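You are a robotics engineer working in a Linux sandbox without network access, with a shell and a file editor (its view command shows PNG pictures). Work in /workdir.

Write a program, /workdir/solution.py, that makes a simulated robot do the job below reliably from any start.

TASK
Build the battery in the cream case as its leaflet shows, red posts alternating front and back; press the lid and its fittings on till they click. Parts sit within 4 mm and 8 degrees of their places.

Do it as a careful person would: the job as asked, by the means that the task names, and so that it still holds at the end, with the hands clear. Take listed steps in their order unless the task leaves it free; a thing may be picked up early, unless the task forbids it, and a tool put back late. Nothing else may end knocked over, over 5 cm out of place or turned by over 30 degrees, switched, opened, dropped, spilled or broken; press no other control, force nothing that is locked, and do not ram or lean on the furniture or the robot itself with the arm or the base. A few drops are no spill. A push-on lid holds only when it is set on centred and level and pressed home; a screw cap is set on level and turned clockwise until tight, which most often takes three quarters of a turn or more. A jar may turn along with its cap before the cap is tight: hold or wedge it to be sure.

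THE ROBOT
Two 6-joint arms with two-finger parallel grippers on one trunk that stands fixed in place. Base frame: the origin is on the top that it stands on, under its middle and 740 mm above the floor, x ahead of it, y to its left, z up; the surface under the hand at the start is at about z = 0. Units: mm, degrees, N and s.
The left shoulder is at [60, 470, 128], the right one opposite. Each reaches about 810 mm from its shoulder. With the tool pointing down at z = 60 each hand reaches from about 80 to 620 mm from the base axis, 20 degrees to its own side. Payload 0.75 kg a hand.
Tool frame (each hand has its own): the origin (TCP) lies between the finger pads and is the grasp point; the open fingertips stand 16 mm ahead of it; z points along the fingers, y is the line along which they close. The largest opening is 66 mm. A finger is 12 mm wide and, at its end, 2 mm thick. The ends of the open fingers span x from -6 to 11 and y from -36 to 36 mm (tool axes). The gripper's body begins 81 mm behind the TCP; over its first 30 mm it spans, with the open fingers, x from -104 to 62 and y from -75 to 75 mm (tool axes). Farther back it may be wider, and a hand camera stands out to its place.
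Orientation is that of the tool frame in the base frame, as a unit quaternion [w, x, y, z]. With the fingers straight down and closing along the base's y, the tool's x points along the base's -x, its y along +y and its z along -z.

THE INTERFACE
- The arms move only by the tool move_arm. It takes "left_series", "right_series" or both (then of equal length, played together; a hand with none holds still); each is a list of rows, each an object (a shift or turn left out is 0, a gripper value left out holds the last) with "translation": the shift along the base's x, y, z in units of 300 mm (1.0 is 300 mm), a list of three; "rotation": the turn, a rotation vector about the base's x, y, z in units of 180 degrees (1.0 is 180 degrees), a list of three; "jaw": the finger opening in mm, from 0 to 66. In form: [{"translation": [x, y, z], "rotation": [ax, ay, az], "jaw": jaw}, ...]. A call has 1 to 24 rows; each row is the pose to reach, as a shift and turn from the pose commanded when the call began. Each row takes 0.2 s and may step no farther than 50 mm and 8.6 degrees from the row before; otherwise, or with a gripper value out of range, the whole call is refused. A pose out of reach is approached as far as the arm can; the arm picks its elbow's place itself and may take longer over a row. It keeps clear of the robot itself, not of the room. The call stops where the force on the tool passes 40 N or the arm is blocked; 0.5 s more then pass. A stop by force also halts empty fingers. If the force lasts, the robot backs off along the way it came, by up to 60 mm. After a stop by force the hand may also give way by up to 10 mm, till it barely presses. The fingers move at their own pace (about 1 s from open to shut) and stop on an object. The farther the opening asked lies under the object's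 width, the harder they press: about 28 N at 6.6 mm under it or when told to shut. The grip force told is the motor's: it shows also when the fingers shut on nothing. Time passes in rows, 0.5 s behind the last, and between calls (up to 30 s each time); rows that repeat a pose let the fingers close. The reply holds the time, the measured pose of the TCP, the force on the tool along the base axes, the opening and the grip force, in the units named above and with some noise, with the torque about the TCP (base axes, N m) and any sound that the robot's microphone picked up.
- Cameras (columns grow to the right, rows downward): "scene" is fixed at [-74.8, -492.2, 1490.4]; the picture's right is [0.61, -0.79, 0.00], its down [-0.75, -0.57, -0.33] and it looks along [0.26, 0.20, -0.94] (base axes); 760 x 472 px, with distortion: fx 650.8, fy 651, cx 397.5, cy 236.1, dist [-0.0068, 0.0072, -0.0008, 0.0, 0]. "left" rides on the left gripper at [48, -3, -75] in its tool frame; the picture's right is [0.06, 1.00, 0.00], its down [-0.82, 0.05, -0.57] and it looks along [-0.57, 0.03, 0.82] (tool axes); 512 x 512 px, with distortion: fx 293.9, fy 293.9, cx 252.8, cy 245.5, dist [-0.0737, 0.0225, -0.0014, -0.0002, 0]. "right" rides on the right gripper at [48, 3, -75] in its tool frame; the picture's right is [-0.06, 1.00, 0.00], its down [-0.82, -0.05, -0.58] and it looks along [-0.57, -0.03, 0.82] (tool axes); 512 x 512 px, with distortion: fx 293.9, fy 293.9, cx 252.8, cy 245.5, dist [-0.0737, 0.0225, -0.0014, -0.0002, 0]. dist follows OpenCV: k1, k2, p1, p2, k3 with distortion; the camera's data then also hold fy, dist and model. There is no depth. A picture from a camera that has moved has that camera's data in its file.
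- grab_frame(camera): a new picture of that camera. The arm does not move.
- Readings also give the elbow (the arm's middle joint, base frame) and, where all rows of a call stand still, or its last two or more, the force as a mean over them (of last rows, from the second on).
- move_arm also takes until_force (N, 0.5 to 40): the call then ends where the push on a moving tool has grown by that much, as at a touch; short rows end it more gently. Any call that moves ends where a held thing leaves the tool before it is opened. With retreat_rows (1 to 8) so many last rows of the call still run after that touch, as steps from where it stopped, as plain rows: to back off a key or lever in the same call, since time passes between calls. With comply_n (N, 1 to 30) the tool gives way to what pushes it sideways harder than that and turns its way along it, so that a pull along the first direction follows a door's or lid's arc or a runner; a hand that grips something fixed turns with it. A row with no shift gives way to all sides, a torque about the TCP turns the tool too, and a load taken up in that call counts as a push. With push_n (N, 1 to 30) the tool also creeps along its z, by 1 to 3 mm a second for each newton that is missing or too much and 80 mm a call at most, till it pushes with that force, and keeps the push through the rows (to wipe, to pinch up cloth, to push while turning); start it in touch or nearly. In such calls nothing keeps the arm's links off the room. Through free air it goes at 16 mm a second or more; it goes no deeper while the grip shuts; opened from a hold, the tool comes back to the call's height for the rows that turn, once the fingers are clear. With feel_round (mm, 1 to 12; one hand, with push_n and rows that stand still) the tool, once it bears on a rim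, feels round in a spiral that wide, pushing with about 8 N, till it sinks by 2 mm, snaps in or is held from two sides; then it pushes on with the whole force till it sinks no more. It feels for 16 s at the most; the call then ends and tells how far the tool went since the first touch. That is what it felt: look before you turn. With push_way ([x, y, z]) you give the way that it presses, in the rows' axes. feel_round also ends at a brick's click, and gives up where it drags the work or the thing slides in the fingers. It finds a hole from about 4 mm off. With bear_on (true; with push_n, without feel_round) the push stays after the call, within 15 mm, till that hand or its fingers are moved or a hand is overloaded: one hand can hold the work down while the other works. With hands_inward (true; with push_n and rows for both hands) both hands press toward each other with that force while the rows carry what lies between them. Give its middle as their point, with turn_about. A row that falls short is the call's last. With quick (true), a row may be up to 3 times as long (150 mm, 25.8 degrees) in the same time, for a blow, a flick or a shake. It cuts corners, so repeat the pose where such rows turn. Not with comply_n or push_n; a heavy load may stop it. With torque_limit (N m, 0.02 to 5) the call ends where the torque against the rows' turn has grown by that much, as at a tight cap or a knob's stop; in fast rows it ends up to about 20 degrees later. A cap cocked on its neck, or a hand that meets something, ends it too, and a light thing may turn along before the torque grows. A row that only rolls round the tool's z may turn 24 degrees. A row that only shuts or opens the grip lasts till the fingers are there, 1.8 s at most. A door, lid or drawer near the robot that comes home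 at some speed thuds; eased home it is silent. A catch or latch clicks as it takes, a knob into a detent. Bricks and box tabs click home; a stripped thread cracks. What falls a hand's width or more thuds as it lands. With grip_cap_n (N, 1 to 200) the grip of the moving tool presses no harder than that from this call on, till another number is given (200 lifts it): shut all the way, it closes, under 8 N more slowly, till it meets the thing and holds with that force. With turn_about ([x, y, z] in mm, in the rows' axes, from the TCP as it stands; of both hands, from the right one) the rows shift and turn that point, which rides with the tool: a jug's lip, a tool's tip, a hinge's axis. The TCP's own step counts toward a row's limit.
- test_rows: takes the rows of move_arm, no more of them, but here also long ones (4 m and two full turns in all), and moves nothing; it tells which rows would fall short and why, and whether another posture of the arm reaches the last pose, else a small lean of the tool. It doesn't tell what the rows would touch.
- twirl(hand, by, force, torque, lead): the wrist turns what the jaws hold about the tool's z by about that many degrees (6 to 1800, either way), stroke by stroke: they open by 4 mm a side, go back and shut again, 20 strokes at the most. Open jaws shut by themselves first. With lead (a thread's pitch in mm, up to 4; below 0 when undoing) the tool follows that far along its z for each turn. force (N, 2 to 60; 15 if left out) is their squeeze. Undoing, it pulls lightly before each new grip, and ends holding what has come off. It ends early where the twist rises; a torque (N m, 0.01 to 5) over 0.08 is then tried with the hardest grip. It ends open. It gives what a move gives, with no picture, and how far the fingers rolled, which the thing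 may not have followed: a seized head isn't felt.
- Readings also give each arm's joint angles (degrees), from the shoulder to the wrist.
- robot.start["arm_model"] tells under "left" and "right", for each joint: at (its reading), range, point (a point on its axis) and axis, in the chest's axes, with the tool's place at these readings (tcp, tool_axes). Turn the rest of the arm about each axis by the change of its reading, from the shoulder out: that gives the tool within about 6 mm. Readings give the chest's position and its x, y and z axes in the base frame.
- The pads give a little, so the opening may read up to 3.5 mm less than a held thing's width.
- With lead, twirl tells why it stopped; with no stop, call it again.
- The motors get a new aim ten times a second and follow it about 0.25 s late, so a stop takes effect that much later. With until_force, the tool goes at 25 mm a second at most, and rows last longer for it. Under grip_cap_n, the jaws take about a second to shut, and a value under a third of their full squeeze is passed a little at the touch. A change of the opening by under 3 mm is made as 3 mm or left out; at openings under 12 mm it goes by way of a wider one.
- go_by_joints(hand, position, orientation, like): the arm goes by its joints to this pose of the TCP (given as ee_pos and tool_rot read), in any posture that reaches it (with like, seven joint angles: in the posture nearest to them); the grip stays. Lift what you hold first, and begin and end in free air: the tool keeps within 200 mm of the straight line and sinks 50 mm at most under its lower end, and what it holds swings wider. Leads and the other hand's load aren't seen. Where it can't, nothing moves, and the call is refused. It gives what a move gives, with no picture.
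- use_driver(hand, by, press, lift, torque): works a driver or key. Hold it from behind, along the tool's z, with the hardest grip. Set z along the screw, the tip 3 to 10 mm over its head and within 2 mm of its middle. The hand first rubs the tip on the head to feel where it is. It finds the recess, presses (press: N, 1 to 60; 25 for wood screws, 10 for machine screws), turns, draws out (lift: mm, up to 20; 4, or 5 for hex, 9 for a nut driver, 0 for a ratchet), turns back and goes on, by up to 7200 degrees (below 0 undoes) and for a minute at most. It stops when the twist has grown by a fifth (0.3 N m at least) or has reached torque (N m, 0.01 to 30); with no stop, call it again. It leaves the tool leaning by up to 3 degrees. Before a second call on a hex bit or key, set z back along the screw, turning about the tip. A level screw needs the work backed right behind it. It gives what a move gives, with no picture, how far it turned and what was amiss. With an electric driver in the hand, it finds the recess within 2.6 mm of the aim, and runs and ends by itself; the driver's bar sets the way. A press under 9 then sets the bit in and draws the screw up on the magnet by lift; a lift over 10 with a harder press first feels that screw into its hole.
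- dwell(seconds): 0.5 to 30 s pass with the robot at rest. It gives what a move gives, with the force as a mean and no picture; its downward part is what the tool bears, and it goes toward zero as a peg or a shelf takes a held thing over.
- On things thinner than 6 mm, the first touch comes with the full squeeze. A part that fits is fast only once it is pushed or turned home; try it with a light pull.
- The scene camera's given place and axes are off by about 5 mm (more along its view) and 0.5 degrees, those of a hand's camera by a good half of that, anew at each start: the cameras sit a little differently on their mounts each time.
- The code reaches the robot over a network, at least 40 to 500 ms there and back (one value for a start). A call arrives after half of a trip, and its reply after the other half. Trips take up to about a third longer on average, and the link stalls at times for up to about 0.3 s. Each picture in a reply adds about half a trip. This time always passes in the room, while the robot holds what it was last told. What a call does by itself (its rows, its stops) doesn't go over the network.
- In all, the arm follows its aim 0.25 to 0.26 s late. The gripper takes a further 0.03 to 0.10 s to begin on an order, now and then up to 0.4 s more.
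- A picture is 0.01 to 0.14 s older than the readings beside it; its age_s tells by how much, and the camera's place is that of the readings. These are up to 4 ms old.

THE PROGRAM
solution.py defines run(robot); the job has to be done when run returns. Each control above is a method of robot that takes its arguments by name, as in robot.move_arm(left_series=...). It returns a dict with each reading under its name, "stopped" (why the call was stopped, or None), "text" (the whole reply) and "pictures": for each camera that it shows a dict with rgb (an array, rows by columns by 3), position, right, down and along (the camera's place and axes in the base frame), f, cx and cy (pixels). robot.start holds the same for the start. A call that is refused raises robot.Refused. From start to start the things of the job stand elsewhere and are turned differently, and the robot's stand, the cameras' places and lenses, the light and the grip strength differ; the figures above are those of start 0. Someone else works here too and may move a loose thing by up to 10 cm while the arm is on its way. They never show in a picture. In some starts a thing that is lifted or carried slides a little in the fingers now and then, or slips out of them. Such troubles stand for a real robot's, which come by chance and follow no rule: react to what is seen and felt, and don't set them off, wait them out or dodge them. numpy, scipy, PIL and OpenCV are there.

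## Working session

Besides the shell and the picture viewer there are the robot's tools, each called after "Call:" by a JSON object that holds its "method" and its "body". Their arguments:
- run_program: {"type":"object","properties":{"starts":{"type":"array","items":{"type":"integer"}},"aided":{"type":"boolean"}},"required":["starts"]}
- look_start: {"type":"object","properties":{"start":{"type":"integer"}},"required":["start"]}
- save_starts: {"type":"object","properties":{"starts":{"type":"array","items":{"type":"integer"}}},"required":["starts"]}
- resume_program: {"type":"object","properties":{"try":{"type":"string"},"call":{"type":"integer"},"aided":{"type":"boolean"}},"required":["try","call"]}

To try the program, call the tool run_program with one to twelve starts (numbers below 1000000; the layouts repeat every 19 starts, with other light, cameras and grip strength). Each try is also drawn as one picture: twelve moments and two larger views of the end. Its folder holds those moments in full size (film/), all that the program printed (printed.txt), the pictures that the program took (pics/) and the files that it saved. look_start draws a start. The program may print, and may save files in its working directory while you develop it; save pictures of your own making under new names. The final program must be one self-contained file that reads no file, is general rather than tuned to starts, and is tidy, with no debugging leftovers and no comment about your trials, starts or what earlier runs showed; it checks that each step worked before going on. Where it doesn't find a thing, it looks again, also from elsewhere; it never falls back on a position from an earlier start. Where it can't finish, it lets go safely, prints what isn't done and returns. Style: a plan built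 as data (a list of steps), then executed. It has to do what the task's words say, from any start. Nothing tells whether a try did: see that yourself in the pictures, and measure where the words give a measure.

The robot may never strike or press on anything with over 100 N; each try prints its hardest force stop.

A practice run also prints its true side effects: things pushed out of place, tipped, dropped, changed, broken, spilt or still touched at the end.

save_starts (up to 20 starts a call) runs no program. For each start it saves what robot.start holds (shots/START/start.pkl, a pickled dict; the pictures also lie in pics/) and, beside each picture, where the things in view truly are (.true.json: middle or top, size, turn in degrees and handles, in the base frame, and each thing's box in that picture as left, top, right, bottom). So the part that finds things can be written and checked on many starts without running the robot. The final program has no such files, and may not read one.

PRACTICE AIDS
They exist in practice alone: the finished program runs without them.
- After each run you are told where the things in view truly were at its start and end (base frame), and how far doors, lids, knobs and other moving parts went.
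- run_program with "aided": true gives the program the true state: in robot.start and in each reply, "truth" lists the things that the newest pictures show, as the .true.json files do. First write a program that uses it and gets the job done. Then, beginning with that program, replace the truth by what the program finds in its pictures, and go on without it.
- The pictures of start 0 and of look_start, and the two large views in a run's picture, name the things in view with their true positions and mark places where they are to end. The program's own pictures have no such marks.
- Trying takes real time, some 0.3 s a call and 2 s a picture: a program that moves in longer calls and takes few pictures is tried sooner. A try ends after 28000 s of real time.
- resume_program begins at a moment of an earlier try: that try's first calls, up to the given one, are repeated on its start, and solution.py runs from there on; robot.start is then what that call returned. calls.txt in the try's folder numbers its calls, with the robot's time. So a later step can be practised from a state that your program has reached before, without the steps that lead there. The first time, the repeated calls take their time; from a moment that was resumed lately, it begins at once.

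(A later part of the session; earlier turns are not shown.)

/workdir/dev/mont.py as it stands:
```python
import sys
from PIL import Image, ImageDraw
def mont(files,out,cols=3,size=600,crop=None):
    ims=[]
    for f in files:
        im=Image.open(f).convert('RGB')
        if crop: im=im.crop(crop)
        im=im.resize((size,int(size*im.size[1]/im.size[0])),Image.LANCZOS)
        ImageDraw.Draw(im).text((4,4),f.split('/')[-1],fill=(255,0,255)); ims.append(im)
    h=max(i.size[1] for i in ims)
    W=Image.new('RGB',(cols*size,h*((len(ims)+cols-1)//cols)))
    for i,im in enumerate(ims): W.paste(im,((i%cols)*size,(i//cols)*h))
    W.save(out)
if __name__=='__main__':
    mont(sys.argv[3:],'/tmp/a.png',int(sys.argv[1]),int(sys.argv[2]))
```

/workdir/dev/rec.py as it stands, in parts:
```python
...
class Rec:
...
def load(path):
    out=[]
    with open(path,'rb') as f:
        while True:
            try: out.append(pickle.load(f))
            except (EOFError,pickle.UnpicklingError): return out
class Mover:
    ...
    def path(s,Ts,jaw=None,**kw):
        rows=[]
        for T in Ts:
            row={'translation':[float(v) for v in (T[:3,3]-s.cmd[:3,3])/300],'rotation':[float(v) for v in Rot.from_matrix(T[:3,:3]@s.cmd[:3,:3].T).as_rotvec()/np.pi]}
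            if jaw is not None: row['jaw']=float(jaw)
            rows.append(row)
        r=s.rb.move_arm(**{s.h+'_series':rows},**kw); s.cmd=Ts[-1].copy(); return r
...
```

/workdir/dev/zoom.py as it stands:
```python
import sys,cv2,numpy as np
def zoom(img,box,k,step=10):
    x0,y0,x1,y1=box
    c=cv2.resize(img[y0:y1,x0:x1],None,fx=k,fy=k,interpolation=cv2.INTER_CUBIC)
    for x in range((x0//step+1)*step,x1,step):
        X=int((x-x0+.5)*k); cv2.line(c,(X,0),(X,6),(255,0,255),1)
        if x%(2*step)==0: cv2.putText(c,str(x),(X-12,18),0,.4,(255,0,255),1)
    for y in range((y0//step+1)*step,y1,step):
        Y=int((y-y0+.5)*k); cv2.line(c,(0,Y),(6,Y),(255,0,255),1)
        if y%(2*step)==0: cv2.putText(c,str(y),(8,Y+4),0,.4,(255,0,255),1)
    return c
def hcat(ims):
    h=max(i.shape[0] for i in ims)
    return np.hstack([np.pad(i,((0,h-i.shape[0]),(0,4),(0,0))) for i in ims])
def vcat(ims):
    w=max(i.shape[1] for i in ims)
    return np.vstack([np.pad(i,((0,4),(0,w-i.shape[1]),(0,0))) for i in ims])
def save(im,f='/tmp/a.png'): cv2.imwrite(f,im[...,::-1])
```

View /workdir/shots/14/pics/000_scene.png

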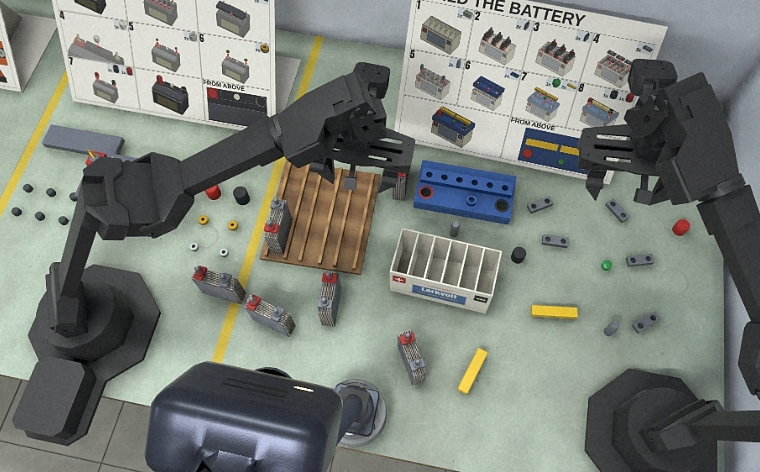

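```bash
mkdir -p /workdir/dev/parts && cd /workdir/dev/parts && cat > p1_geometry.py <<'E'
import cv2
import numpy as np
from scipy.spatial.transform import Rotation


# ---------------------------------------------------------------- rigid motions

def rx(a):
    c, s = np.cos(a), np.sin(a)
    return np.array([[1, 0, 0], [0, c, -s], [0, s, c]])


def ry(a):
    c, s = np.cos(a), np.sin(a)
    return np.array([[c, 0, s], [0, 1, 0], [-s, 0, c]])


def rz(a):
    c, s = np.cos(a), np.sin(a)
    return np.array([[c, -s, 0], [s, c, 0], [0, 0, 1]])


def pose(R=None, p=(0, 0, 0)):
    T = np.eye(4)
    T[:3, 3] = p
    if R is not None:
        T[:3, :3] = R
    return T


def place(x=0, y=0, z=0, yaw=0):
    return pose(rz(np.radians(yaw)), (x, y, z))


def inv(T):
    return pose(T[:3, :3].T, -T[:3, :3].T @ T[:3, 3])


def apply(T, points):
    return np.asarray(points) @ T[:3, :3].T + T[:3, 3]


def twist(v):
    return pose(Rotation.from_rotvec(v[3:]).as_matrix(), v[:3])


def untwist(T):
    return np.r_[T[:3, 3], Rotation.from_matrix(T[:3, :3]).as_rotvec()]


def adjoint(T):
    R, (x, y, z) = T[:3, :3], T[:3, 3]
    return np.block([[R, np.array([[0, -z, y], [z, 0, -x], [-y, x, 0]]) @ R], [np.zeros((3, 3)), R]])


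def shifted(T, x=0, y=0, z=0):
    return pose(T[:3, :3], T[:3, 3] + (x, y, z))


def between(A, B, share):
    turn = Rotation.from_matrix(B[:3, :3] @ A[:3, :3].T).as_rotvec()
    return pose(Rotation.from_rotvec(turn * share).as_matrix() @ A[:3, :3],
                A[:3, 3] + share * (B[:3, 3] - A[:3, 3]))


def apart(A, B):
    """Distance (mm) and angle (degrees) between two poses."""
    v = untwist(inv(A) @ B)
    return np.linalg.norm(v[:3]), np.degrees(np.linalg.norm(v[3:]))


def yaw_of(T):
    return np.degrees(np.arctan2(T[1, 0], T[0, 0]))


def tilt_of(T):
    return np.degrees(np.arccos(np.clip(T[2, 2], -1, 1)))


def spread(mm, degrees):
    """Covariance of a pose from its deviations along and about its own axes."""
    return np.diag(np.r_[np.broadcast_to(mm, 3), np.radians(np.broadcast_to(degrees, 3))] ** 2)


def pointing(yaw=0, lean=0):
    """Tool axes: fingers down, turned by yaw, then leaning about the line along which they close."""
    return rz(np.radians(yaw)) @ ry(-np.radians(lean)) @ np.diag([-1., 1, -1])


# ---------------------------------------------------------------- the arms' kinematics

SHOULDER = {'left': np.array([60, 470, 128.]), 'right': np.array([60, -470, 128.])}
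BONES = [(0, 0, 0), (0, 0, 0), (59.55, 0, 300), (0, 0, 300), (0, 0, 0), (0, 0, 0)]
HINGES = [rz, ry, ry, rz, ry, rz]
HAND_LENGTH = 199.75
LOWEST = np.radians([-170, -100, 22, -100, 15, -171])
HIGHEST = np.radians([170, 67, 170, 100, 123, 171])


def forward(hand, q):
    upper = rz(q[0]) @ ry(q[1])
    fore = upper @ ry(q[2])
    R = fore @ rz(q[3]) @ ry(q[4]) @ rz(q[5])
    return pose(R, SHOULDER[hand] + upper @ BONES[2] + fore @ BONES[3] + R[:, 2] * HAND_LENGTH)


def backward(hand, T):
    """Joint angles, elbow up, for a tool pose; beyond reach, those of the stretched arm."""
    wrist = T[:3, 3] - HAND_LENGTH * T[:3, 2] - SHOULDER[hand]
    a, b, crank = np.hypot(BONES[2][0], BONES[2][2]), BONES[3][2], np.arctan2(BONES[2][0], BONES[2][2])
    bend = np.arccos(np.clip((wrist @ wrist - a * a - b * b) / (2 * a * b), -1, 1))
    q0 = np.arctan2(wrist[1], wrist[0])
    q1 = np.arctan2(np.hypot(*wrist[:2]), wrist[2]) - np.arctan2(b * np.sin(bend), a + b * np.cos(bend)) - crank
    M = (rz(q0) @ ry(q1 + bend + crank)).T @ T[:3, :3]
    return np.array([q0, q1, bend + crank, np.arctan2(M[1, 2], M[0, 2]),
                     np.arccos(np.clip(M[2, 2], -1, 1)), np.arctan2(M[2, 1], -M[2, 0])])


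def read_pose(reply, hand):
    w, x, y, z = reply[hand + '_tool_rot']
    return pose(Rotation.from_quat([x, y, z, w]).as_matrix(), reply[hand + '_ee_pos'])


def camera_pose(picture):
    u, _, vt = np.linalg.svd(np.array([picture['right'], picture['down'], picture['along']], float).T)
    return pose(u @ vt, picture['position'])


class Calibration:
    """Where tool and camera truly are: a small rigid error before each joint and in the camera's mount."""

    def __init__(self, hand, start):
        self.hand = hand
        self.mount = inv(read_pose(start, hand)) @ camera_pose(start['pictures'][hand])
        prior = np.tile([.3, .3, .3, .1, .1, .1], (7, 1))
        prior[0, :5] = 3, 3, 1.5, .3, .3
        prior[1, 3] = .3
        prior[range(6), (5, 4, 4, 5, 4, 5)] = 1.2, .7, .7, 3, 2, 3
        prior[6] = 3, 3, 4, .3, .3, .3
        prior[:, 3:] = np.radians(prior[:, 3:])
        self.prior = prior.ravel()
        self.covariance = np.diag(self.prior ** 2)
        self.adopt(np.zeros(42))

    def adopt(self, errors):
        self.errors = errors
        self.steps = [pose(p=BONES[j]) @ twist(errors[6 * j:6 * j + 6]) for j in range(6)]
        self.eye = self.mount @ twist(errors[36:])

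    def chain(self, q):
        T, frames = pose(p=SHOULDER[self.hand]), []
        for step, hinge, angle in zip(self.steps, HINGES, q):
            frames.append(T @ step)
            T = frames[-1] @ pose(hinge(angle))
        tool = T @ pose(p=(0, 0, HAND_LENGTH))
        return tool, frames + [tool @ self.eye]

    def tool(self, q):
        return self.chain(q)[0]

    def joints(self, T):
        """The joint readings at which the tool truly is at T."""
        q = backward(self.hand, T)
        for _ in range(4):
            q = backward(self.hand, T @ inv(self.tool(q)) @ forward(self.hand, q))
        return q

    def sensitivity(self, q, T):
        """How the seen pose of a thing at T changes with the errors."""
        return np.hstack([adjoint(inv(T) @ frame) for frame in self.chain(q)[1]])

    def solve(self, sightings, T, doubt):
        """Fits the errors, and the place on the table of one thing, to (joints, pose in camera, covariance)."""
        prior, slide = np.r_[self.prior, doubt], np.zeros(3)
        for round_ in range(8):
            H, b = np.diag(prior ** -2.), -np.r_[self.errors, slide] / prior ** 2
            misfits = []
            for q, seen, covariance in sightings:
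                e = untwist(inv(T) @ self.tool(q) @ self.eye @ seen)
                J = np.c_[self.sensitivity(q, T), -np.eye(6)[:, [0, 1, 5]]]
                weight = np.linalg.inv(covariance)
                misfits.append(e @ weight @ e)
                weight = weight / (1 + misfits[-1] / (12 * 4 ** max(0, 4 - round_)))
                H += J.T @ weight @ J
                b -= J.T @ weight @ e
            step = np.linalg.solve(H, b)
            self.adopt(self.errors + step[:42])
            slide += step[42:]
            T = T @ twist([step[42], step[43], 0, 0, 0, step[44]])
        self.covariance = np.linalg.inv(H)[:42, :42]
        return T, np.array(misfits)
E
cat > p3_arm.py <<'E'


# ---------------------------------------------------------------- moving an arm

class Arm:
    """One arm, moved between true poses. Its aim leads the joints by their sag and their friction."""

    def __init__(self, robot, hand):
        self.robot, self.hand = robot, hand
        self.model = Calibration(hand, robot.start)
        self.note(robot.start)
        self.aim = self.q - self.play(self.q)[0]

    def note(self, reply):
        self.q = backward(self.hand, read_pose(reply, self.hand))
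        self.width = reply[self.hand + '_width']
        self.force = np.array(reply[self.hand + '_wrist_force'])
        self.reply = reply

    @property
    def tool(self):
        return self.model.tool(self.q)

    @staticmethod
    def play(q):
        """Middle and half width of the band in which each joint rests beside its aim."""
        lever = abs(np.sin(q[1] + .2) + np.sin(q[1] + q[2]))
        return (np.radians([0, .1 + .58 * lever, .45, 0, 0, 0]),
                np.radians([.2, .24 + .3 * lever, .52, .2, .28, .3]))

    def send(self, aims, jaw=None, **options):
        origin, rows = forward(self.hand, self.aim), []
        for aim in aims:
            T = forward(self.hand, aim)
            turn = Rotation.from_matrix(T[:3, :3] @ origin[:3, :3].T).as_rotvec()
            rows.append({'translation': ((T[:3, 3] - origin[:3, 3]) / 300).tolist(),
                         'rotation': (turn / np.pi).tolist()})
            if jaw is not None:
                rows[-1]['jaw'] = float(jaw)
        self.note(self.robot.move_arm(**{self.hand + '_series': rows}, **options))
        self.aim = aims[-1]

    def follow(self, path, jaw=None, free=True, still=np.radians(.04), **options):
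        """Runs through a list of joint angles, one row each. False where the move was stopped."""
        for first in range(0, len(path), 12):
            start = last = self.q
            way, aims = np.zeros(6), []
            for q in path[first:first + 12]:
                moves = abs(q - last) > still
                way, last = np.where(moves, np.sign(q - last), way), np.where(moves, q, last)
                sag, band = self.play(q)
                aims += self.split(aims[-1] if aims else self.aim, np.where(way, last - sag + way * band, self.aim))
            self.send(aims, jaw, **options)
            if free or self.reply['stopped']:
                sag, band = self.play(self.q)
                lag = np.where((self.q - start) * way > 3 * band, sag - way * band, self.q - self.aim)
                self.aim = self.q - np.clip(lag, sag - band, sag + band)
            if self.reply['stopped']:
                return False
        return True

    def split(self, a, b, mm=48, degrees=8.3):
        distance, angle = apart(forward(self.hand, a), forward(self.hand, b))
        count = int(max(distance / mm, angle / degrees)) + 1
        return [a + (b - a) * (i + 1) / count for i in range(count)]

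    def swing(self, T, jaw=None):
        """Goes to T with the joints turning evenly."""
        return self.follow(self.split(self.q, self.model.joints(T), 36, 7), jaw)

    def line(self, T, step=30, **options):
        start = self.tool
        distance, angle = apart(start, T)
        count = int(max(distance / step, angle / 6)) + 1
        return self.follow([self.model.joints(between(start, T, (i + 1) / count)) for i in range(count)], **options)

    def settle(self, T, point=(0, 0, 0), within=.5, rounds=6):
        """Corrects till a point that rides with the tool is where T puts it; gives what remains."""
        goal = self.model.joints(T)
        for _ in range(rounds):
            off = apply(self.tool, point) - apply(T, point)
            if np.linalg.norm(off * (1, 1, .4)) < within and apart(self.tool, T)[1] < .6:
                break
            self.follow([goal])
        return apply(self.tool, point) - apply(T, point)

    def jaws(self, width, rows=2, **options):
        self.send([self.aim] * rows, width, **options)
        return self.width
E
cd /workdir/dev && cat > lab.py <<'E'
import os,sys; os.environ['OPENBLAS_NUM_THREADS']='1'
sys.path.insert(0,'/workdir/dev')
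import glob as _g, pickle, time
for _f in sorted(_g.glob('/workdir/dev/parts/p*.py')): exec(compile(open(_f).read(),_f,'exec'))
np.set_printoptions(precision=2,suppress=True,linewidth=170)
from rec import Rec,load
from zoom import *
def known(arm,s):
    c,W=pickle.load(open('/workdir/dev/g5.pkl','rb'))[s,arm.hand]; arm.model.adopt(c.x.copy()); return W
E
cat > ../solution.py <<'E'
import sys; sys.path.insert(0,'/workdir/dev')
from lab import *
import vis,geo
def run(robot):
    rb=Rec(robot); A=Arm(rb,'right'); Lf=Arm(rb,'left'); W=known(A,14)
    Lf.swing(pose(pointing(-20),[300,400,300]))
    rng=np.random.default_rng(0)
    # servo test
    T0=pose(pointing(0),[257,-99,215]); A.swing(T0); print(A.reply['text'])
    for k in range(8):
        T=shifted(T0,*rng.normal(0,3,3)); g=A.model.joints(T); out=[]
        for i in range(5):
            A.follow([g]); out.append(apply(A.tool,(0,0,90))-apply(T,(0,0,90)))
        print('servo',*np.round(out,1))
    for k in range(3):
        T=shifted(T0,*rng.normal(0,3,3)); A.line(shifted(T,z=30)); A.line(T,step=10); e=A.settle(T,(0,0,90)); out=[e]
        for d in (3,6,9,12):
            A.line(shifted(T,z=-d),step=3); out.append(apply(A.tool,(0,0,90))-apply(shifted(T,z=-d),(0,0,90)))
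        print('down',*np.round(out,1))
    P=place(101,-72,0,121)
    G=P@pose(pointing(180),(2.7,0,105))
    G2=P@pose(pointing(0),(-2.7,0,105))
    print(np.degrees(A.model.joints(G)),np.degrees(A.model.joints(G2)))
    G=P@pose(pointing(180),(-2.7,0,105))
    def look():
        p=rb.grab_frame(camera='right'); return p
    A.swing(shifted(G,z=110),66); A.settle(shifted(G,z=110)); look()
    A.line(shifted(G,z=30)); A.settle(shifted(G,z=30)); look()
    A.line(G,step=10); print(A.settle(G)); look()
    print(A.jaws(0),A.reply['text']); look()
    A.line(shifted(G,z=130)); print(A.reply['text']); print([t for t in look()['truth'] if 'pack' in t['name']])
    H=inv(G)@P
    C=W@place(-70,0,3,0); Tt=C@inv(H); print(np.degrees(A.model.joints(Tt)))
    A.swing(shifted(Tt,z=130)); look(); A.line(shifted(Tt,z=97),step=10); print(A.settle(shifted(Tt,z=97),(0,0,105))); print([t for t in look()['truth'] if 'pack' in t['name'] or 'case' in t['name']],W[:3,3])
E
```

```text
(no output)
```

Call:
{"method": "run_program", "body": {"starts": [14], "aided": true}}

```text
start 14: the program ran to its end; ended at 92 s after 104 calls; force stops 0; side effects: nb pack2 is still touched; picture: runs/006_start14/film.png
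truly, at the start (base frame, mm): empty battery case middle [257.0, -99.0, 46.0], turned -93.0 degrees; plate pack middle [282.0, 201.0, 60.0], turned -88.0 degrees; plate pack middle [172.0, 82.0, 52.0], turned 95.0 degrees; plate pack middle [101.0, -72.0, 52.0], turned 121.0 degrees; plate pack middle [159.0, 272.0, 52.0], turned 175.0 degrees; plate pack middle [124.0, 172.0, 52.0], turned 166.0 degrees; plate pack middle [434.0, 11.0, 52.0], turned -86.0 degrees; cell link middle [363.0, -438.0, 5.0], turned -72.0 degrees; cell link middle [439.0, -251.0, 5.0], turned -56.0 degrees; cell link middle [248.0, -454.0, 5.0], turned -48.0 degrees; cell link middle [455.0, -393.0, 5.0], turned -134.0 degrees; cell link middle [370.0, -286.0, 5.0], turned -88.0 degrees; terminal pillar middle [352.0, -104.0, 20.0], turned -125.0 degrees; terminal pillar middle [221.0, -393.0, 20.0], turned -169.0 degrees; blue battery lid middle [433.0, -110.0, 20.0], turned -90.0 degrees; yellow vent strip middle [106.0, -174.0, 10.0], turned 163.0 degrees
truly, at the end (base frame, mm): empty battery case middle [257.0, -99.0, 46.0], turned -93.0 degrees; plate pack middle [282.0, 201.0, 60.0], turned -88.0 degrees; plate pack middle [172.0, 82.0, 52.0], turned 95.0 degrees; plate pack middle [261.0, -21.0, 149.0], turned -95.0 degrees; plate pack middle [159.0, 272.0, 52.0], turned 175.0 degrees; plate pack middle [124.0, 172.0, 52.0], turned 166.0 degrees; plate pack middle [434.0, 11.0, 52.0], turned -86.0 degrees; cell link middle [363.0, -438.0, 5.0], turned -72.0 degrees; cell link middle [439.0, -251.0, 5.0], turned -56.0 degrees; cell link middle [455.0, -393.0, 5.0], turned -134.0 degrees; terminal pillar middle [352.0, -104.0, 20.0], turned -125.0 degrees; blue battery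 lid middle [433.0, -110.0, 20.0], turned -90.0 degrees; yellow vent strip middle [106.0, -174.0, 10.0], turned 163.0 degrees; yellow vent strip middle [233.0, -296.0, 10.0], turned 98.0 degrees; red post cap middle [440.0, -507.0, 12.0], turned -77.0 degrees; black post cap middle [327.0, -223.0, 12.0], turned 91.0 degrees
06, 0.15, 0.01]
left_width: 66.0
left_gripper_force: 0.1
left_joint angles: [16.4, -19.2, 0.0, 96.3, -0.2, 103.1, -3.7]
left_elbow: [19.0, 481.9, 431.0]
right_ee_pos: [90.3, -72.2, 228.5]
right_tool_rot: [-0.018, 0.517, 0.856, -0.015]
right_wrist_force: [-0.4, -5.4, -9.2]
right_moment: [0.22, 0.11, 0.04]
right_width: 50.1
right_gripper_force: 33.0
right_joint angles: [84.3, 8.1, 0.0, 79.8, 2.7, 92.8, 146.6]
right_elbow: [70.0, -369.2, 416.9]
right joints allow a turn about the tool's z of: [20.0, -320.0]
chest position: [-0.1, 0.2, 128.0]
chest axes: [[1.0, 0.0, 0.0], [0.0, 1.0, 0.0], [0.0, 0.0, 1.0]]
[{'name': 'plate pack', 'centre': [282.0, 201.0, 60.0], 'size': [23.0, 74.0, 104.0], 'yaw': -88.0, 'tilt': 0, 'foot_top_z': [8.0, 112.0]}, {'name': 'plate pack', 'centre': [172.0, 82.0, 52.0], 'size': [23.0, 74.0, 104.0], 'yaw': 95.0, 'tilt': 0, 'foot_top_z': [0.0, 104.0]}, {'name': 'plate pack', 'centre': [98.0, -76.0, 174.0], 'size': [23.0, 74.0, 104.0], 'yaw': 121.0, 'tilt': 2, 'foot_top_z': [122.0, 227.0]}, {'name': 'plate pack', 'centre': [159.0, 272.0, 52.0], 'size': [23.0, 74.0, 104.0], 'yaw': 175.0, 'tilt': 0, 'foot_top_z': [0.0, 104.0]}, {'name': 'plate pack', 'centre': [124.0, 172.0, 52.0], 'size': [23.0, 74.0, 104.0], 'yaw': 166.0, 'tilt': 0, 'foot_top_z': [0.0, 104.0]}, {'name': 'plate pack', 'centre': [434.0, 11.0, 52.0], 'size': [23.0, 74.0, 104.0], 'yaw': -86.0, 'tilt': 0, 'foot_top_z': [0.0, 104.0]}]
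[ 64.62  27.15  74.14   3.09  78.32 -17.5 ]
[-0.12  0.48 -2.14]
[{'name': 'empty battery case', 'centre': [257.0, -99.0, 46.0], 'size': [171.0, 82.0, 92.0], 'yaw': -93.0, 'tilt': 0, 'foot_top_z': [0.0, 92.0]}, {'name': 'plate pack', 'centre': [282.0, 201.0, 60.0], 'size': [23.0, 74.0, 104.0], 'yaw': -88.0, 'tilt': 0, 'foot_top_z': [8.0, 112.0]}, {'name': 'plate pack', 'centre': [172.0, 82.0, 52.0], 'size': [23.0, 74.0, 104.0], 'yaw': 95.0, 'tilt': 0, 'foot_top_z': [0.0, 104.0]}, {'name': 'plate pack', 'centre': [261.0, -21.0, 149.0], 'size': [23.0, 74.0, 104.0], 'yaw': -95.0, 'tilt': 0, 'foot_top_z': [97.0, 202.0]}, {'name': 'plate pack', 'centre': [159.0, 272.0, 52.0], 'size': [23.0, 74.0, 104.0], 'yaw': 175.0, 'tilt': 0, 'foot_top_z': [0.0, 104.0]}, {'name': 'plate pack', 'centre': [124.0, 172.0, 52.0], 'size': [23.0, 74.0, 104.0], 'yaw': 166.0, 'tilt': 0, 'foot_top_z': [0.0, 104.0]}, {'name': 'plate pack', 'centre': [434.0, 11.0, 52.0], 'size': [23.0, 74.0, 104.0], 'yaw': -86.0, 'tilt': 0, 'foot_top_z': [0.0, 104.0]}] [ 262.91 -104.9     0.  ]
```

```bash
cd /workdir/runs/006_start14 && grep -E "^(servo|down|\[)" printed.txt | cut -c1-200 | head -20; grep -E "force|width" printed.txt | grep right; ls pics; python ../../dev/mont.py 3 512 $(ls pics/*right.png | tail -6)
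```

```text
servo [ 1.  -3.8 -3.2] [ 0.2  1.6 -1.9] [ 0.2 -1.6  0.5] [1.4 1.1 1.6] [-1.7  0.6  1.4]
servo [ 0.3 -1.5 -1.3] [1.1 1.  1.4] [-1.2  1.5  2.1] [-1.3 -0.7 -1. ] [0.4 1.4 0.3]
servo [0.8 1.1 0.8] [-0.9 -0.5 -0.1] [-0.3 -0.2 -1.8] [ 0.4 -0.5  1.6] [0.4 0.4 0.8]
servo [ 0.1 -0.  -1.2] [0.3 0.5 2. ] [0.5 0.8 1.2] [-1.2 -1.7  0.1] [-0.7 -0.6  0.2]
servo [-1.1  0.5 -0.1] [ 0.   0.3 -1. ] [-0.1  0.2  0.7] [ 0.  -0.3  2.7] [0.9 0.  0.5]
servo [-0.2 -0.6 -0.8] [-0.1  0.5 -0.9] [ 0.2 -0.1  1.3] [0.7 1.  0.1] [ 0.  -0.1 -0.6]
servo [ 0.4 -0.8  0.9] [ 0.6 -0.3  1. ] [0.2 2.4 0.1] [-0.8  0.   0. ] [ 0.4 -1.8 -1.8]
servo [ 0.9 -0.4  0.8] [-1.2 -0.2 -1.4] [ 1.  -0.9 -0.5] [0.  0.6 0.2] [-0.1  0.2 -1. ]
down [ 0.2 -0.1 -0.7] [0.1 0.1 1.8] [ 0.2  0.2 -1.5] [-1.6 -0.8 -1.1] [ 0.4 -1.2 -0.4]
down [-0.7  2.5  2.4] [0.4 1.  1.7] [ 0.2  0.4 -1.7] [ 0.4 -1.7 -0.3] [-0.5 -2.1 -2.7]
down [ 1.6 -0.8 -1.4] [-0.5  0.2 -2.1] [-1.6  0.3 -1.9] [ 0.1 -0.1  1.1] [-0.8 -2.  -1.4]
[ 84.5   11.92  98.28   2.89  69.43 147.29] [ 84.03  11.16  99.36   2.89  69.11 -33.17]
[-0.31  1.81  1.04]
[{'name': 'plate pack', 'centre': [282.0, 201.0, 60.0], 'size': [23.0, 74.0, 104.0], 'yaw': -88.0, 'tilt': 0, 'foot_top_z': [8.0, 112.0]}, {'name': 'plate pack', 'centre': [172.0, 82.0, 52.0], 'size':
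[ 64.62  27.15  74.14   3.09  78.32 -17.5 ]
[-0.12  0.48 -2.14]
[{'name': 'empty battery case', 'centre': [257.0, -99.0, 46.0], 'size': [171.0, 82.0, 92.0], 'yaw': -93.0, 'tilt': 0, 'foot_top_z': [0.0, 92.0]}, {'name': 'plate pack', 'centre': [282.0, 201.0, 60.0],
right_wrist_force: [0.0, 0.8, 2.5]
right_width: 66.0
right_gripper_force: 0.1
right_wrist_force: [0.4, 0.8, 3.6]
right_mean force: [0.2, -1.86, 1.72]
right_width: 50.1
right_gripper_force: 32.7
right_wrist_force: [-0.4, -5.4, -9.2]
right_width: 50.1
right_gripper_force: 33.0
000_left.json
000_left.png
000_right.json
000_right.png
000_scene.json
000_scene.png
090_right.json
090_right.png
093_right.json
093_right.png
103_right.json
103_right.png
105_right.json
105_right.png
107_right.json
107_right.png
111_right.json
111_right.png
120_right.json
120_right.png
```

View /tmp/a.png

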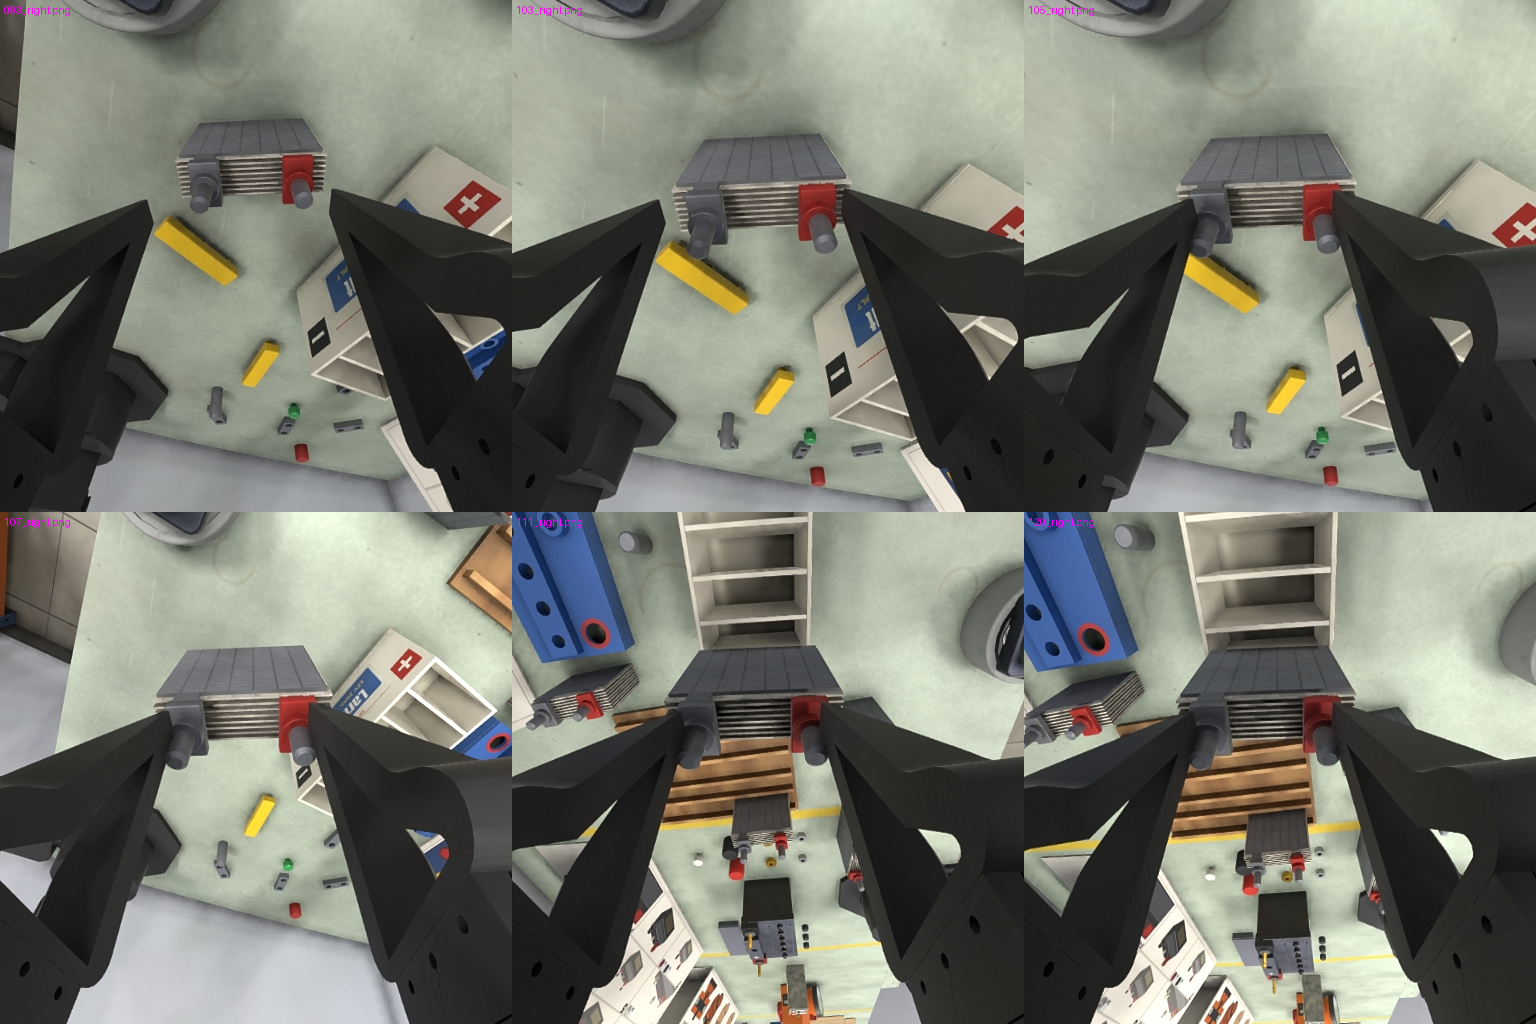

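```bash
cd /workdir/dev && cat > f2.py <<'E'
from lab import *
L=load('../runs/006_start14/log.pkl'); h='right'
cmd=read_pose(L[0][2],h); qp=backward(h,cmd); cp=qp; R=[]
for n,k,r in L[1:]:
    if n=='move_arm' and h+'_series' in k:
        w=k[h+'_series'][-1]; cmd=pose(Rotation.from_rotvec(np.array(w['rotation'])*np.pi).as_matrix()@cmd[:3,:3],cmd[:3,3]+np.array(w['translation'])*300)
    else: continue
    q=backward(h,read_pose(r,h)); qc=backward(h,cmd); R.append(np.degrees([qc-qp,q-qp,qc-q])); qp=q
R=np.array(R)[1:70]
im=np.full((800,1500,3),255,np.uint8)
for j in range(6):
    ox,oy=250+500*(j%3),200+400*(j//3); m=np.median(R[:,0,j]); k=200 if j in(1,2) else 300
    cv2.line(im,(ox-240,oy),(ox+240,oy),(200,)*3); cv2.line(im,(ox,oy-190),(ox,oy+190),(200,)*3)
    for t in np.arange(-1,1.01,.25): cv2.line(im,(int(ox+t*k),oy-4),(int(ox+t*k),oy+4),(0,0,0)); cv2.line(im,(ox-4,int(oy+t*k)),(ox+4,int(oy+t*k)),(0,0,0))
    for a,b in zip(R[:,0,j]-m,R[:,1,j]):
        if abs(a*k)<245 and abs(b*k)<195: cv2.circle(im,(int(ox+a*k),int(oy-b*k)),3,(255,0,0),-1)
    cv2.putText(im,f'j{j+1} m={m:.2f}',(ox-230,oy-170),0,.6,(0,0,0))
save(im)
E
python f2.py
```

```text
(no output)
```

View /tmp/a.png

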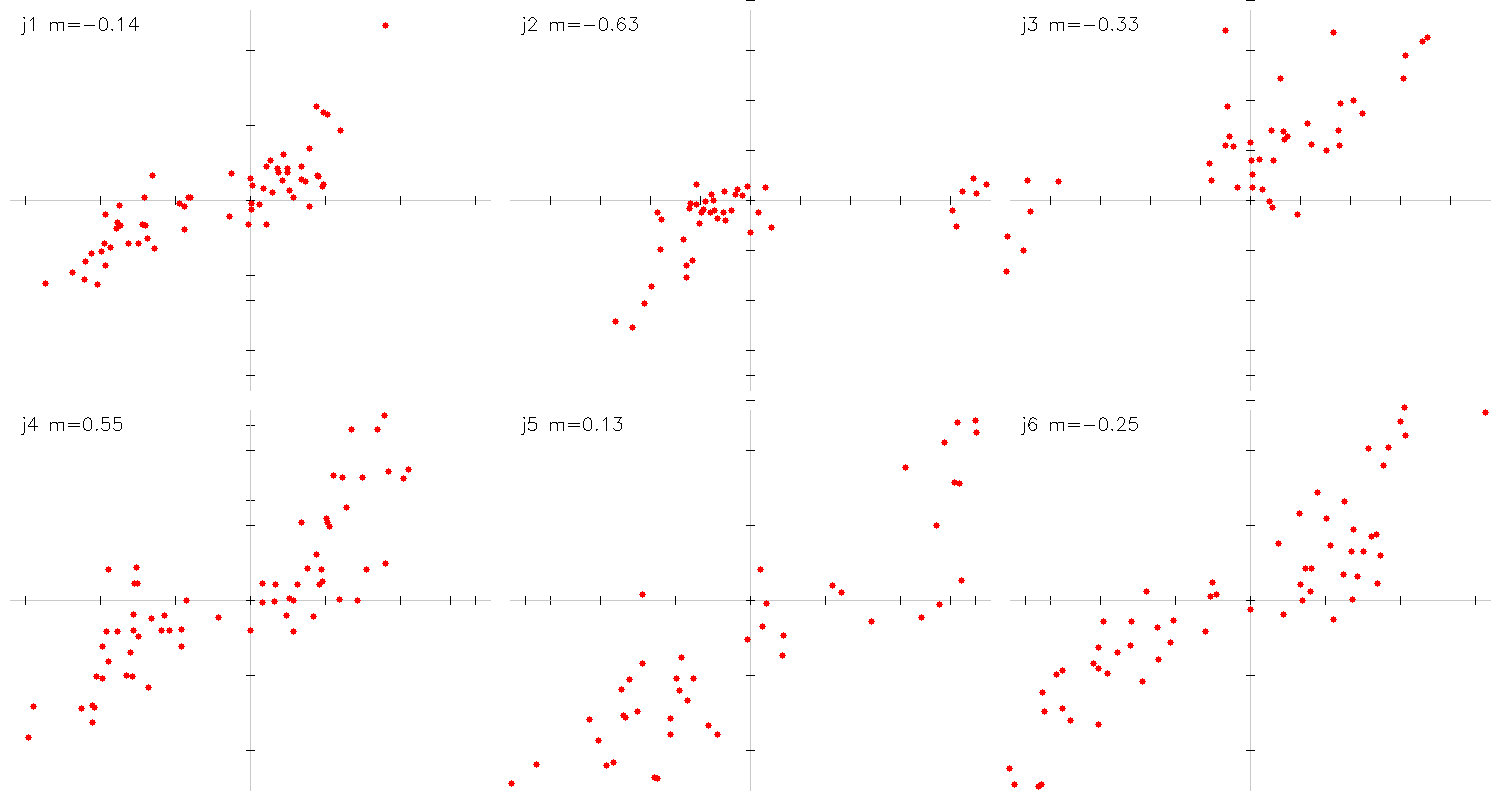

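```bash
cd /workdir/dev && cat > f1.py <<'E'
from lab import *
for s in (6,9,14):
  L=load(f'../runs/005_start{s}/log.pkl')
  for h in ('right','left'):
    cmd=read_pose(L[0][2],h); qp=backward(h,cmd); rows=[]
    for n,k,r in L[1:]:
        if n=='go_by_joints' and k['hand']==h:
            o=k['orientation']; cmd=pose(Rotation.from_quat([o[1],o[2],o[3],o[0]]).as_matrix(),k['position'])
        elif n=='move_arm' and h+'_series' in k:
            w=k[h+'_series'][-1]; cmd=pose(Rotation.from_rotvec(np.array(w['rotation'])*np.pi).as_matrix()@cmd[:3,:3],cmd[:3,3]+np.array(w['translation'])*300)
        else: continue
        q=backward(h,read_pose(r,h)); qc=backward(h,cmd); sag,band=Arm.play(q)
        rows.append((((q-qc+np.pi)%(2*np.pi)-np.pi-sag)/band,np.degrees(q-qp))); qp=q
    E=np.array([x[0] for x in rows]); D=np.array([x[1] for x in rows])
    a=np.array([np.median(E[D[:,j]>.8,j]) for j in range(6)]); b=np.array([np.median(E[D[:,j]<-.8,j]) for j in range(6)])
    print(s,h,'scale',(b-a)/2,'mid',(a+b)/2)
E
python f1.py
```

```text
6 right scale [0.81 0.99 0.82 0.98 0.7  0.87] mid [ 0.03  0.   -0.06 -0.31  0.29 -0.01]
6 left scale [0.21 1.18 0.76 0.97 0.66 1.  ] mid [-0.22  0.21  0.06 -0.03  0.38 -0.09]
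9 right scale [0.63 1.05 0.9  0.62 0.87 0.81] mid [-0.14 -0.03  0.1  -0.33 -0.   -0.01]
9 left scale [0.2  1.14 1.02 1.88 1.13 0.78] mid [ 0.27  0.03  0.1  -0.28  0.12 -0.03]
14 right scale [0.71 0.93 0.86 0.87 0.73 0.79] mid [-0.05 -0.04  0.2   0.02  0.04  0.06]
14 left scale [-0.01  1.12  0.85  1.23  0.71  0.88] mid [-0.05  0.19 -0.17  0.1   0.38  0.17]
```

```bash
cd /workdir/dev && cat g7.py | head -40; ls ../runs/004_start14/pics/*.png | xargs -n1 basename | tr '\n' ' '; python mont.py 6 300 $(ls ../runs/004_start14/pics/*right.png | sed -n 2,25p)
```

```text
from arm import *
from geo import *
import pickle
c,Wc=pickle.load(open('g5.pkl','rb'))[14,'right']; G=Wc@inv(world(257,-99,-93))
L=load('../runs/004_start14/log.pkl')
def V(i):
    v=View(L[i][2]['pictures']['right']); v.mask=fingers(v); v.T=inv(G)@c.cam(v.T,qof(L[i-1][2],'right')); return v
def calib2(fn,dims,free,views,W,sigs=(6,6,5,4,3,3,2,2,1.5,1.5,1,1,1,1)):
    dims=dict(dims); nf=len(free); sl=[np.zeros(6) for v in views]
    for sig in sigs:
        N=nf+3+6*len(views); H=np.eye(N)*1e-3; b=np.zeros(N); sh=fn(**dims); shs=[fn(**{**dims,k:dims[k]+.01}) for k in free]
        for i,v in enumerate(views):
            T=inv(v.T)@W@twist(sl[i])
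            S,uv,n,hue,ok=outline(v,sh,T,mask=v.mask,full=True); eye=inv(T)[:3,3]
            Jd=np.stack([((v.proj(app(T,s2.strokes(eye)[:,:3]))-uv)*n).sum(1)/.01 for s2 in shs],1)[ok]
            S,uv,n,hue=S[ok],uv[ok],n[ok],hue[ok]
            k=slice(nf+3+6*i,nf+9+6*i); I=np.linalg.inv(camcov(T,.5,.15))*.3; H[k,k]+=I; b[k]-=I@sl[i]
            if len(S)<3: continue
            off,w=nearest(v,uv,n,hue,int(2*sig+1),sig)
            J=np.zeros((len(S),N)); J[:,:nf]=Jd; Jp=jac(v,S,n,T); J[:,k]=Jp; J[:,nf:nf+3]=Jp[:,[0,1,5]]; W_=w/(1+(off/(.7*sig))**2)**2
            H+=J.T@(W_[:,None]*J); b+=J.T@(W_*off)
        x=np.linalg.solve(H+np.diag([1.]*nf+[.1,.1,10]+[0]*(N-nf-3)),b)
        for j,k in enumerate(free): dims[k]+=x[j]
        W=W@twist([x[nf],x[nf+1],0,0,0,x[nf+2]])
        for i in range(len(views)): sl[i]+=x[nf+3+6*i:nf+9+6*i]
    sd=np.sqrt(np.diag(np.linalg.inv(H)))[:nf]*.4
    print(', '.join('%s=%.1f(%.1f)'%(k,dims[k],s) for k,s in zip(free,sd)),W[:3,3]); Ts=[inv(v.T)@W@twist(s) for v,s in zip(views,sl)]
    print([round(refine(v,fn(**dims),T,mask=v.mask,sigs=(1,))[1],2) for v,T in zip(views,Ts)])
    return dims,Ts
if __name__=='__main__':
    vs=[V(i) for i in [54,58,62,66,70]]
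    d,Ts=calib2(lid,{**defaults(lid),**dict(hy=9,ry0=-4,ry1=22,hr=5.5,ty=-22,ey=-22)},[k for k in defaults(lid) if k!='pitch'],vs,world(433,-110,-90))
    a=hcat([draw(v,lid(**d),T,1.5,mask=v.mask) for v,T in zip(vs,Ts)][1:5:3])
    vs=[V(i) for i in [34,38,42,46,50]]
    d,Ts=calib2(pack,{**defaults(pack),**dict(sgn=-1,py=22,sh=75,ph=72,b0=77,b1=83,c1=87)},[k for k in defaults(pack) if k not in('ph','sw','sgn')],vs,world(101,-72,121))
    b=hcat([draw(v,pack(**d),T,2.5,mask=v.mask) for v,T in zip(vs,Ts)][1:])
    save(vcat([a,b]))
000_left.png 000_right.png 000_scene.png 007_right.png 011_right.png 016_right.png 020_right.png 025_right.png 029_right.png 034_right.png 038_right.png 043_right.png 048_right.png 052_right.png 057_right.png 062_right.png 066_right.png 071_right.png 076_right.png 080_right.png 085_right.png 090_right.png 095_right.png 100_right.png 104_right.png 109_right.png 114_right.png 119_right.png 123_right.png 128_right.png 133_right.png 136_right.png 138_right.png 141_right.png 143_right.png 145_right.png 147_right.png 
```

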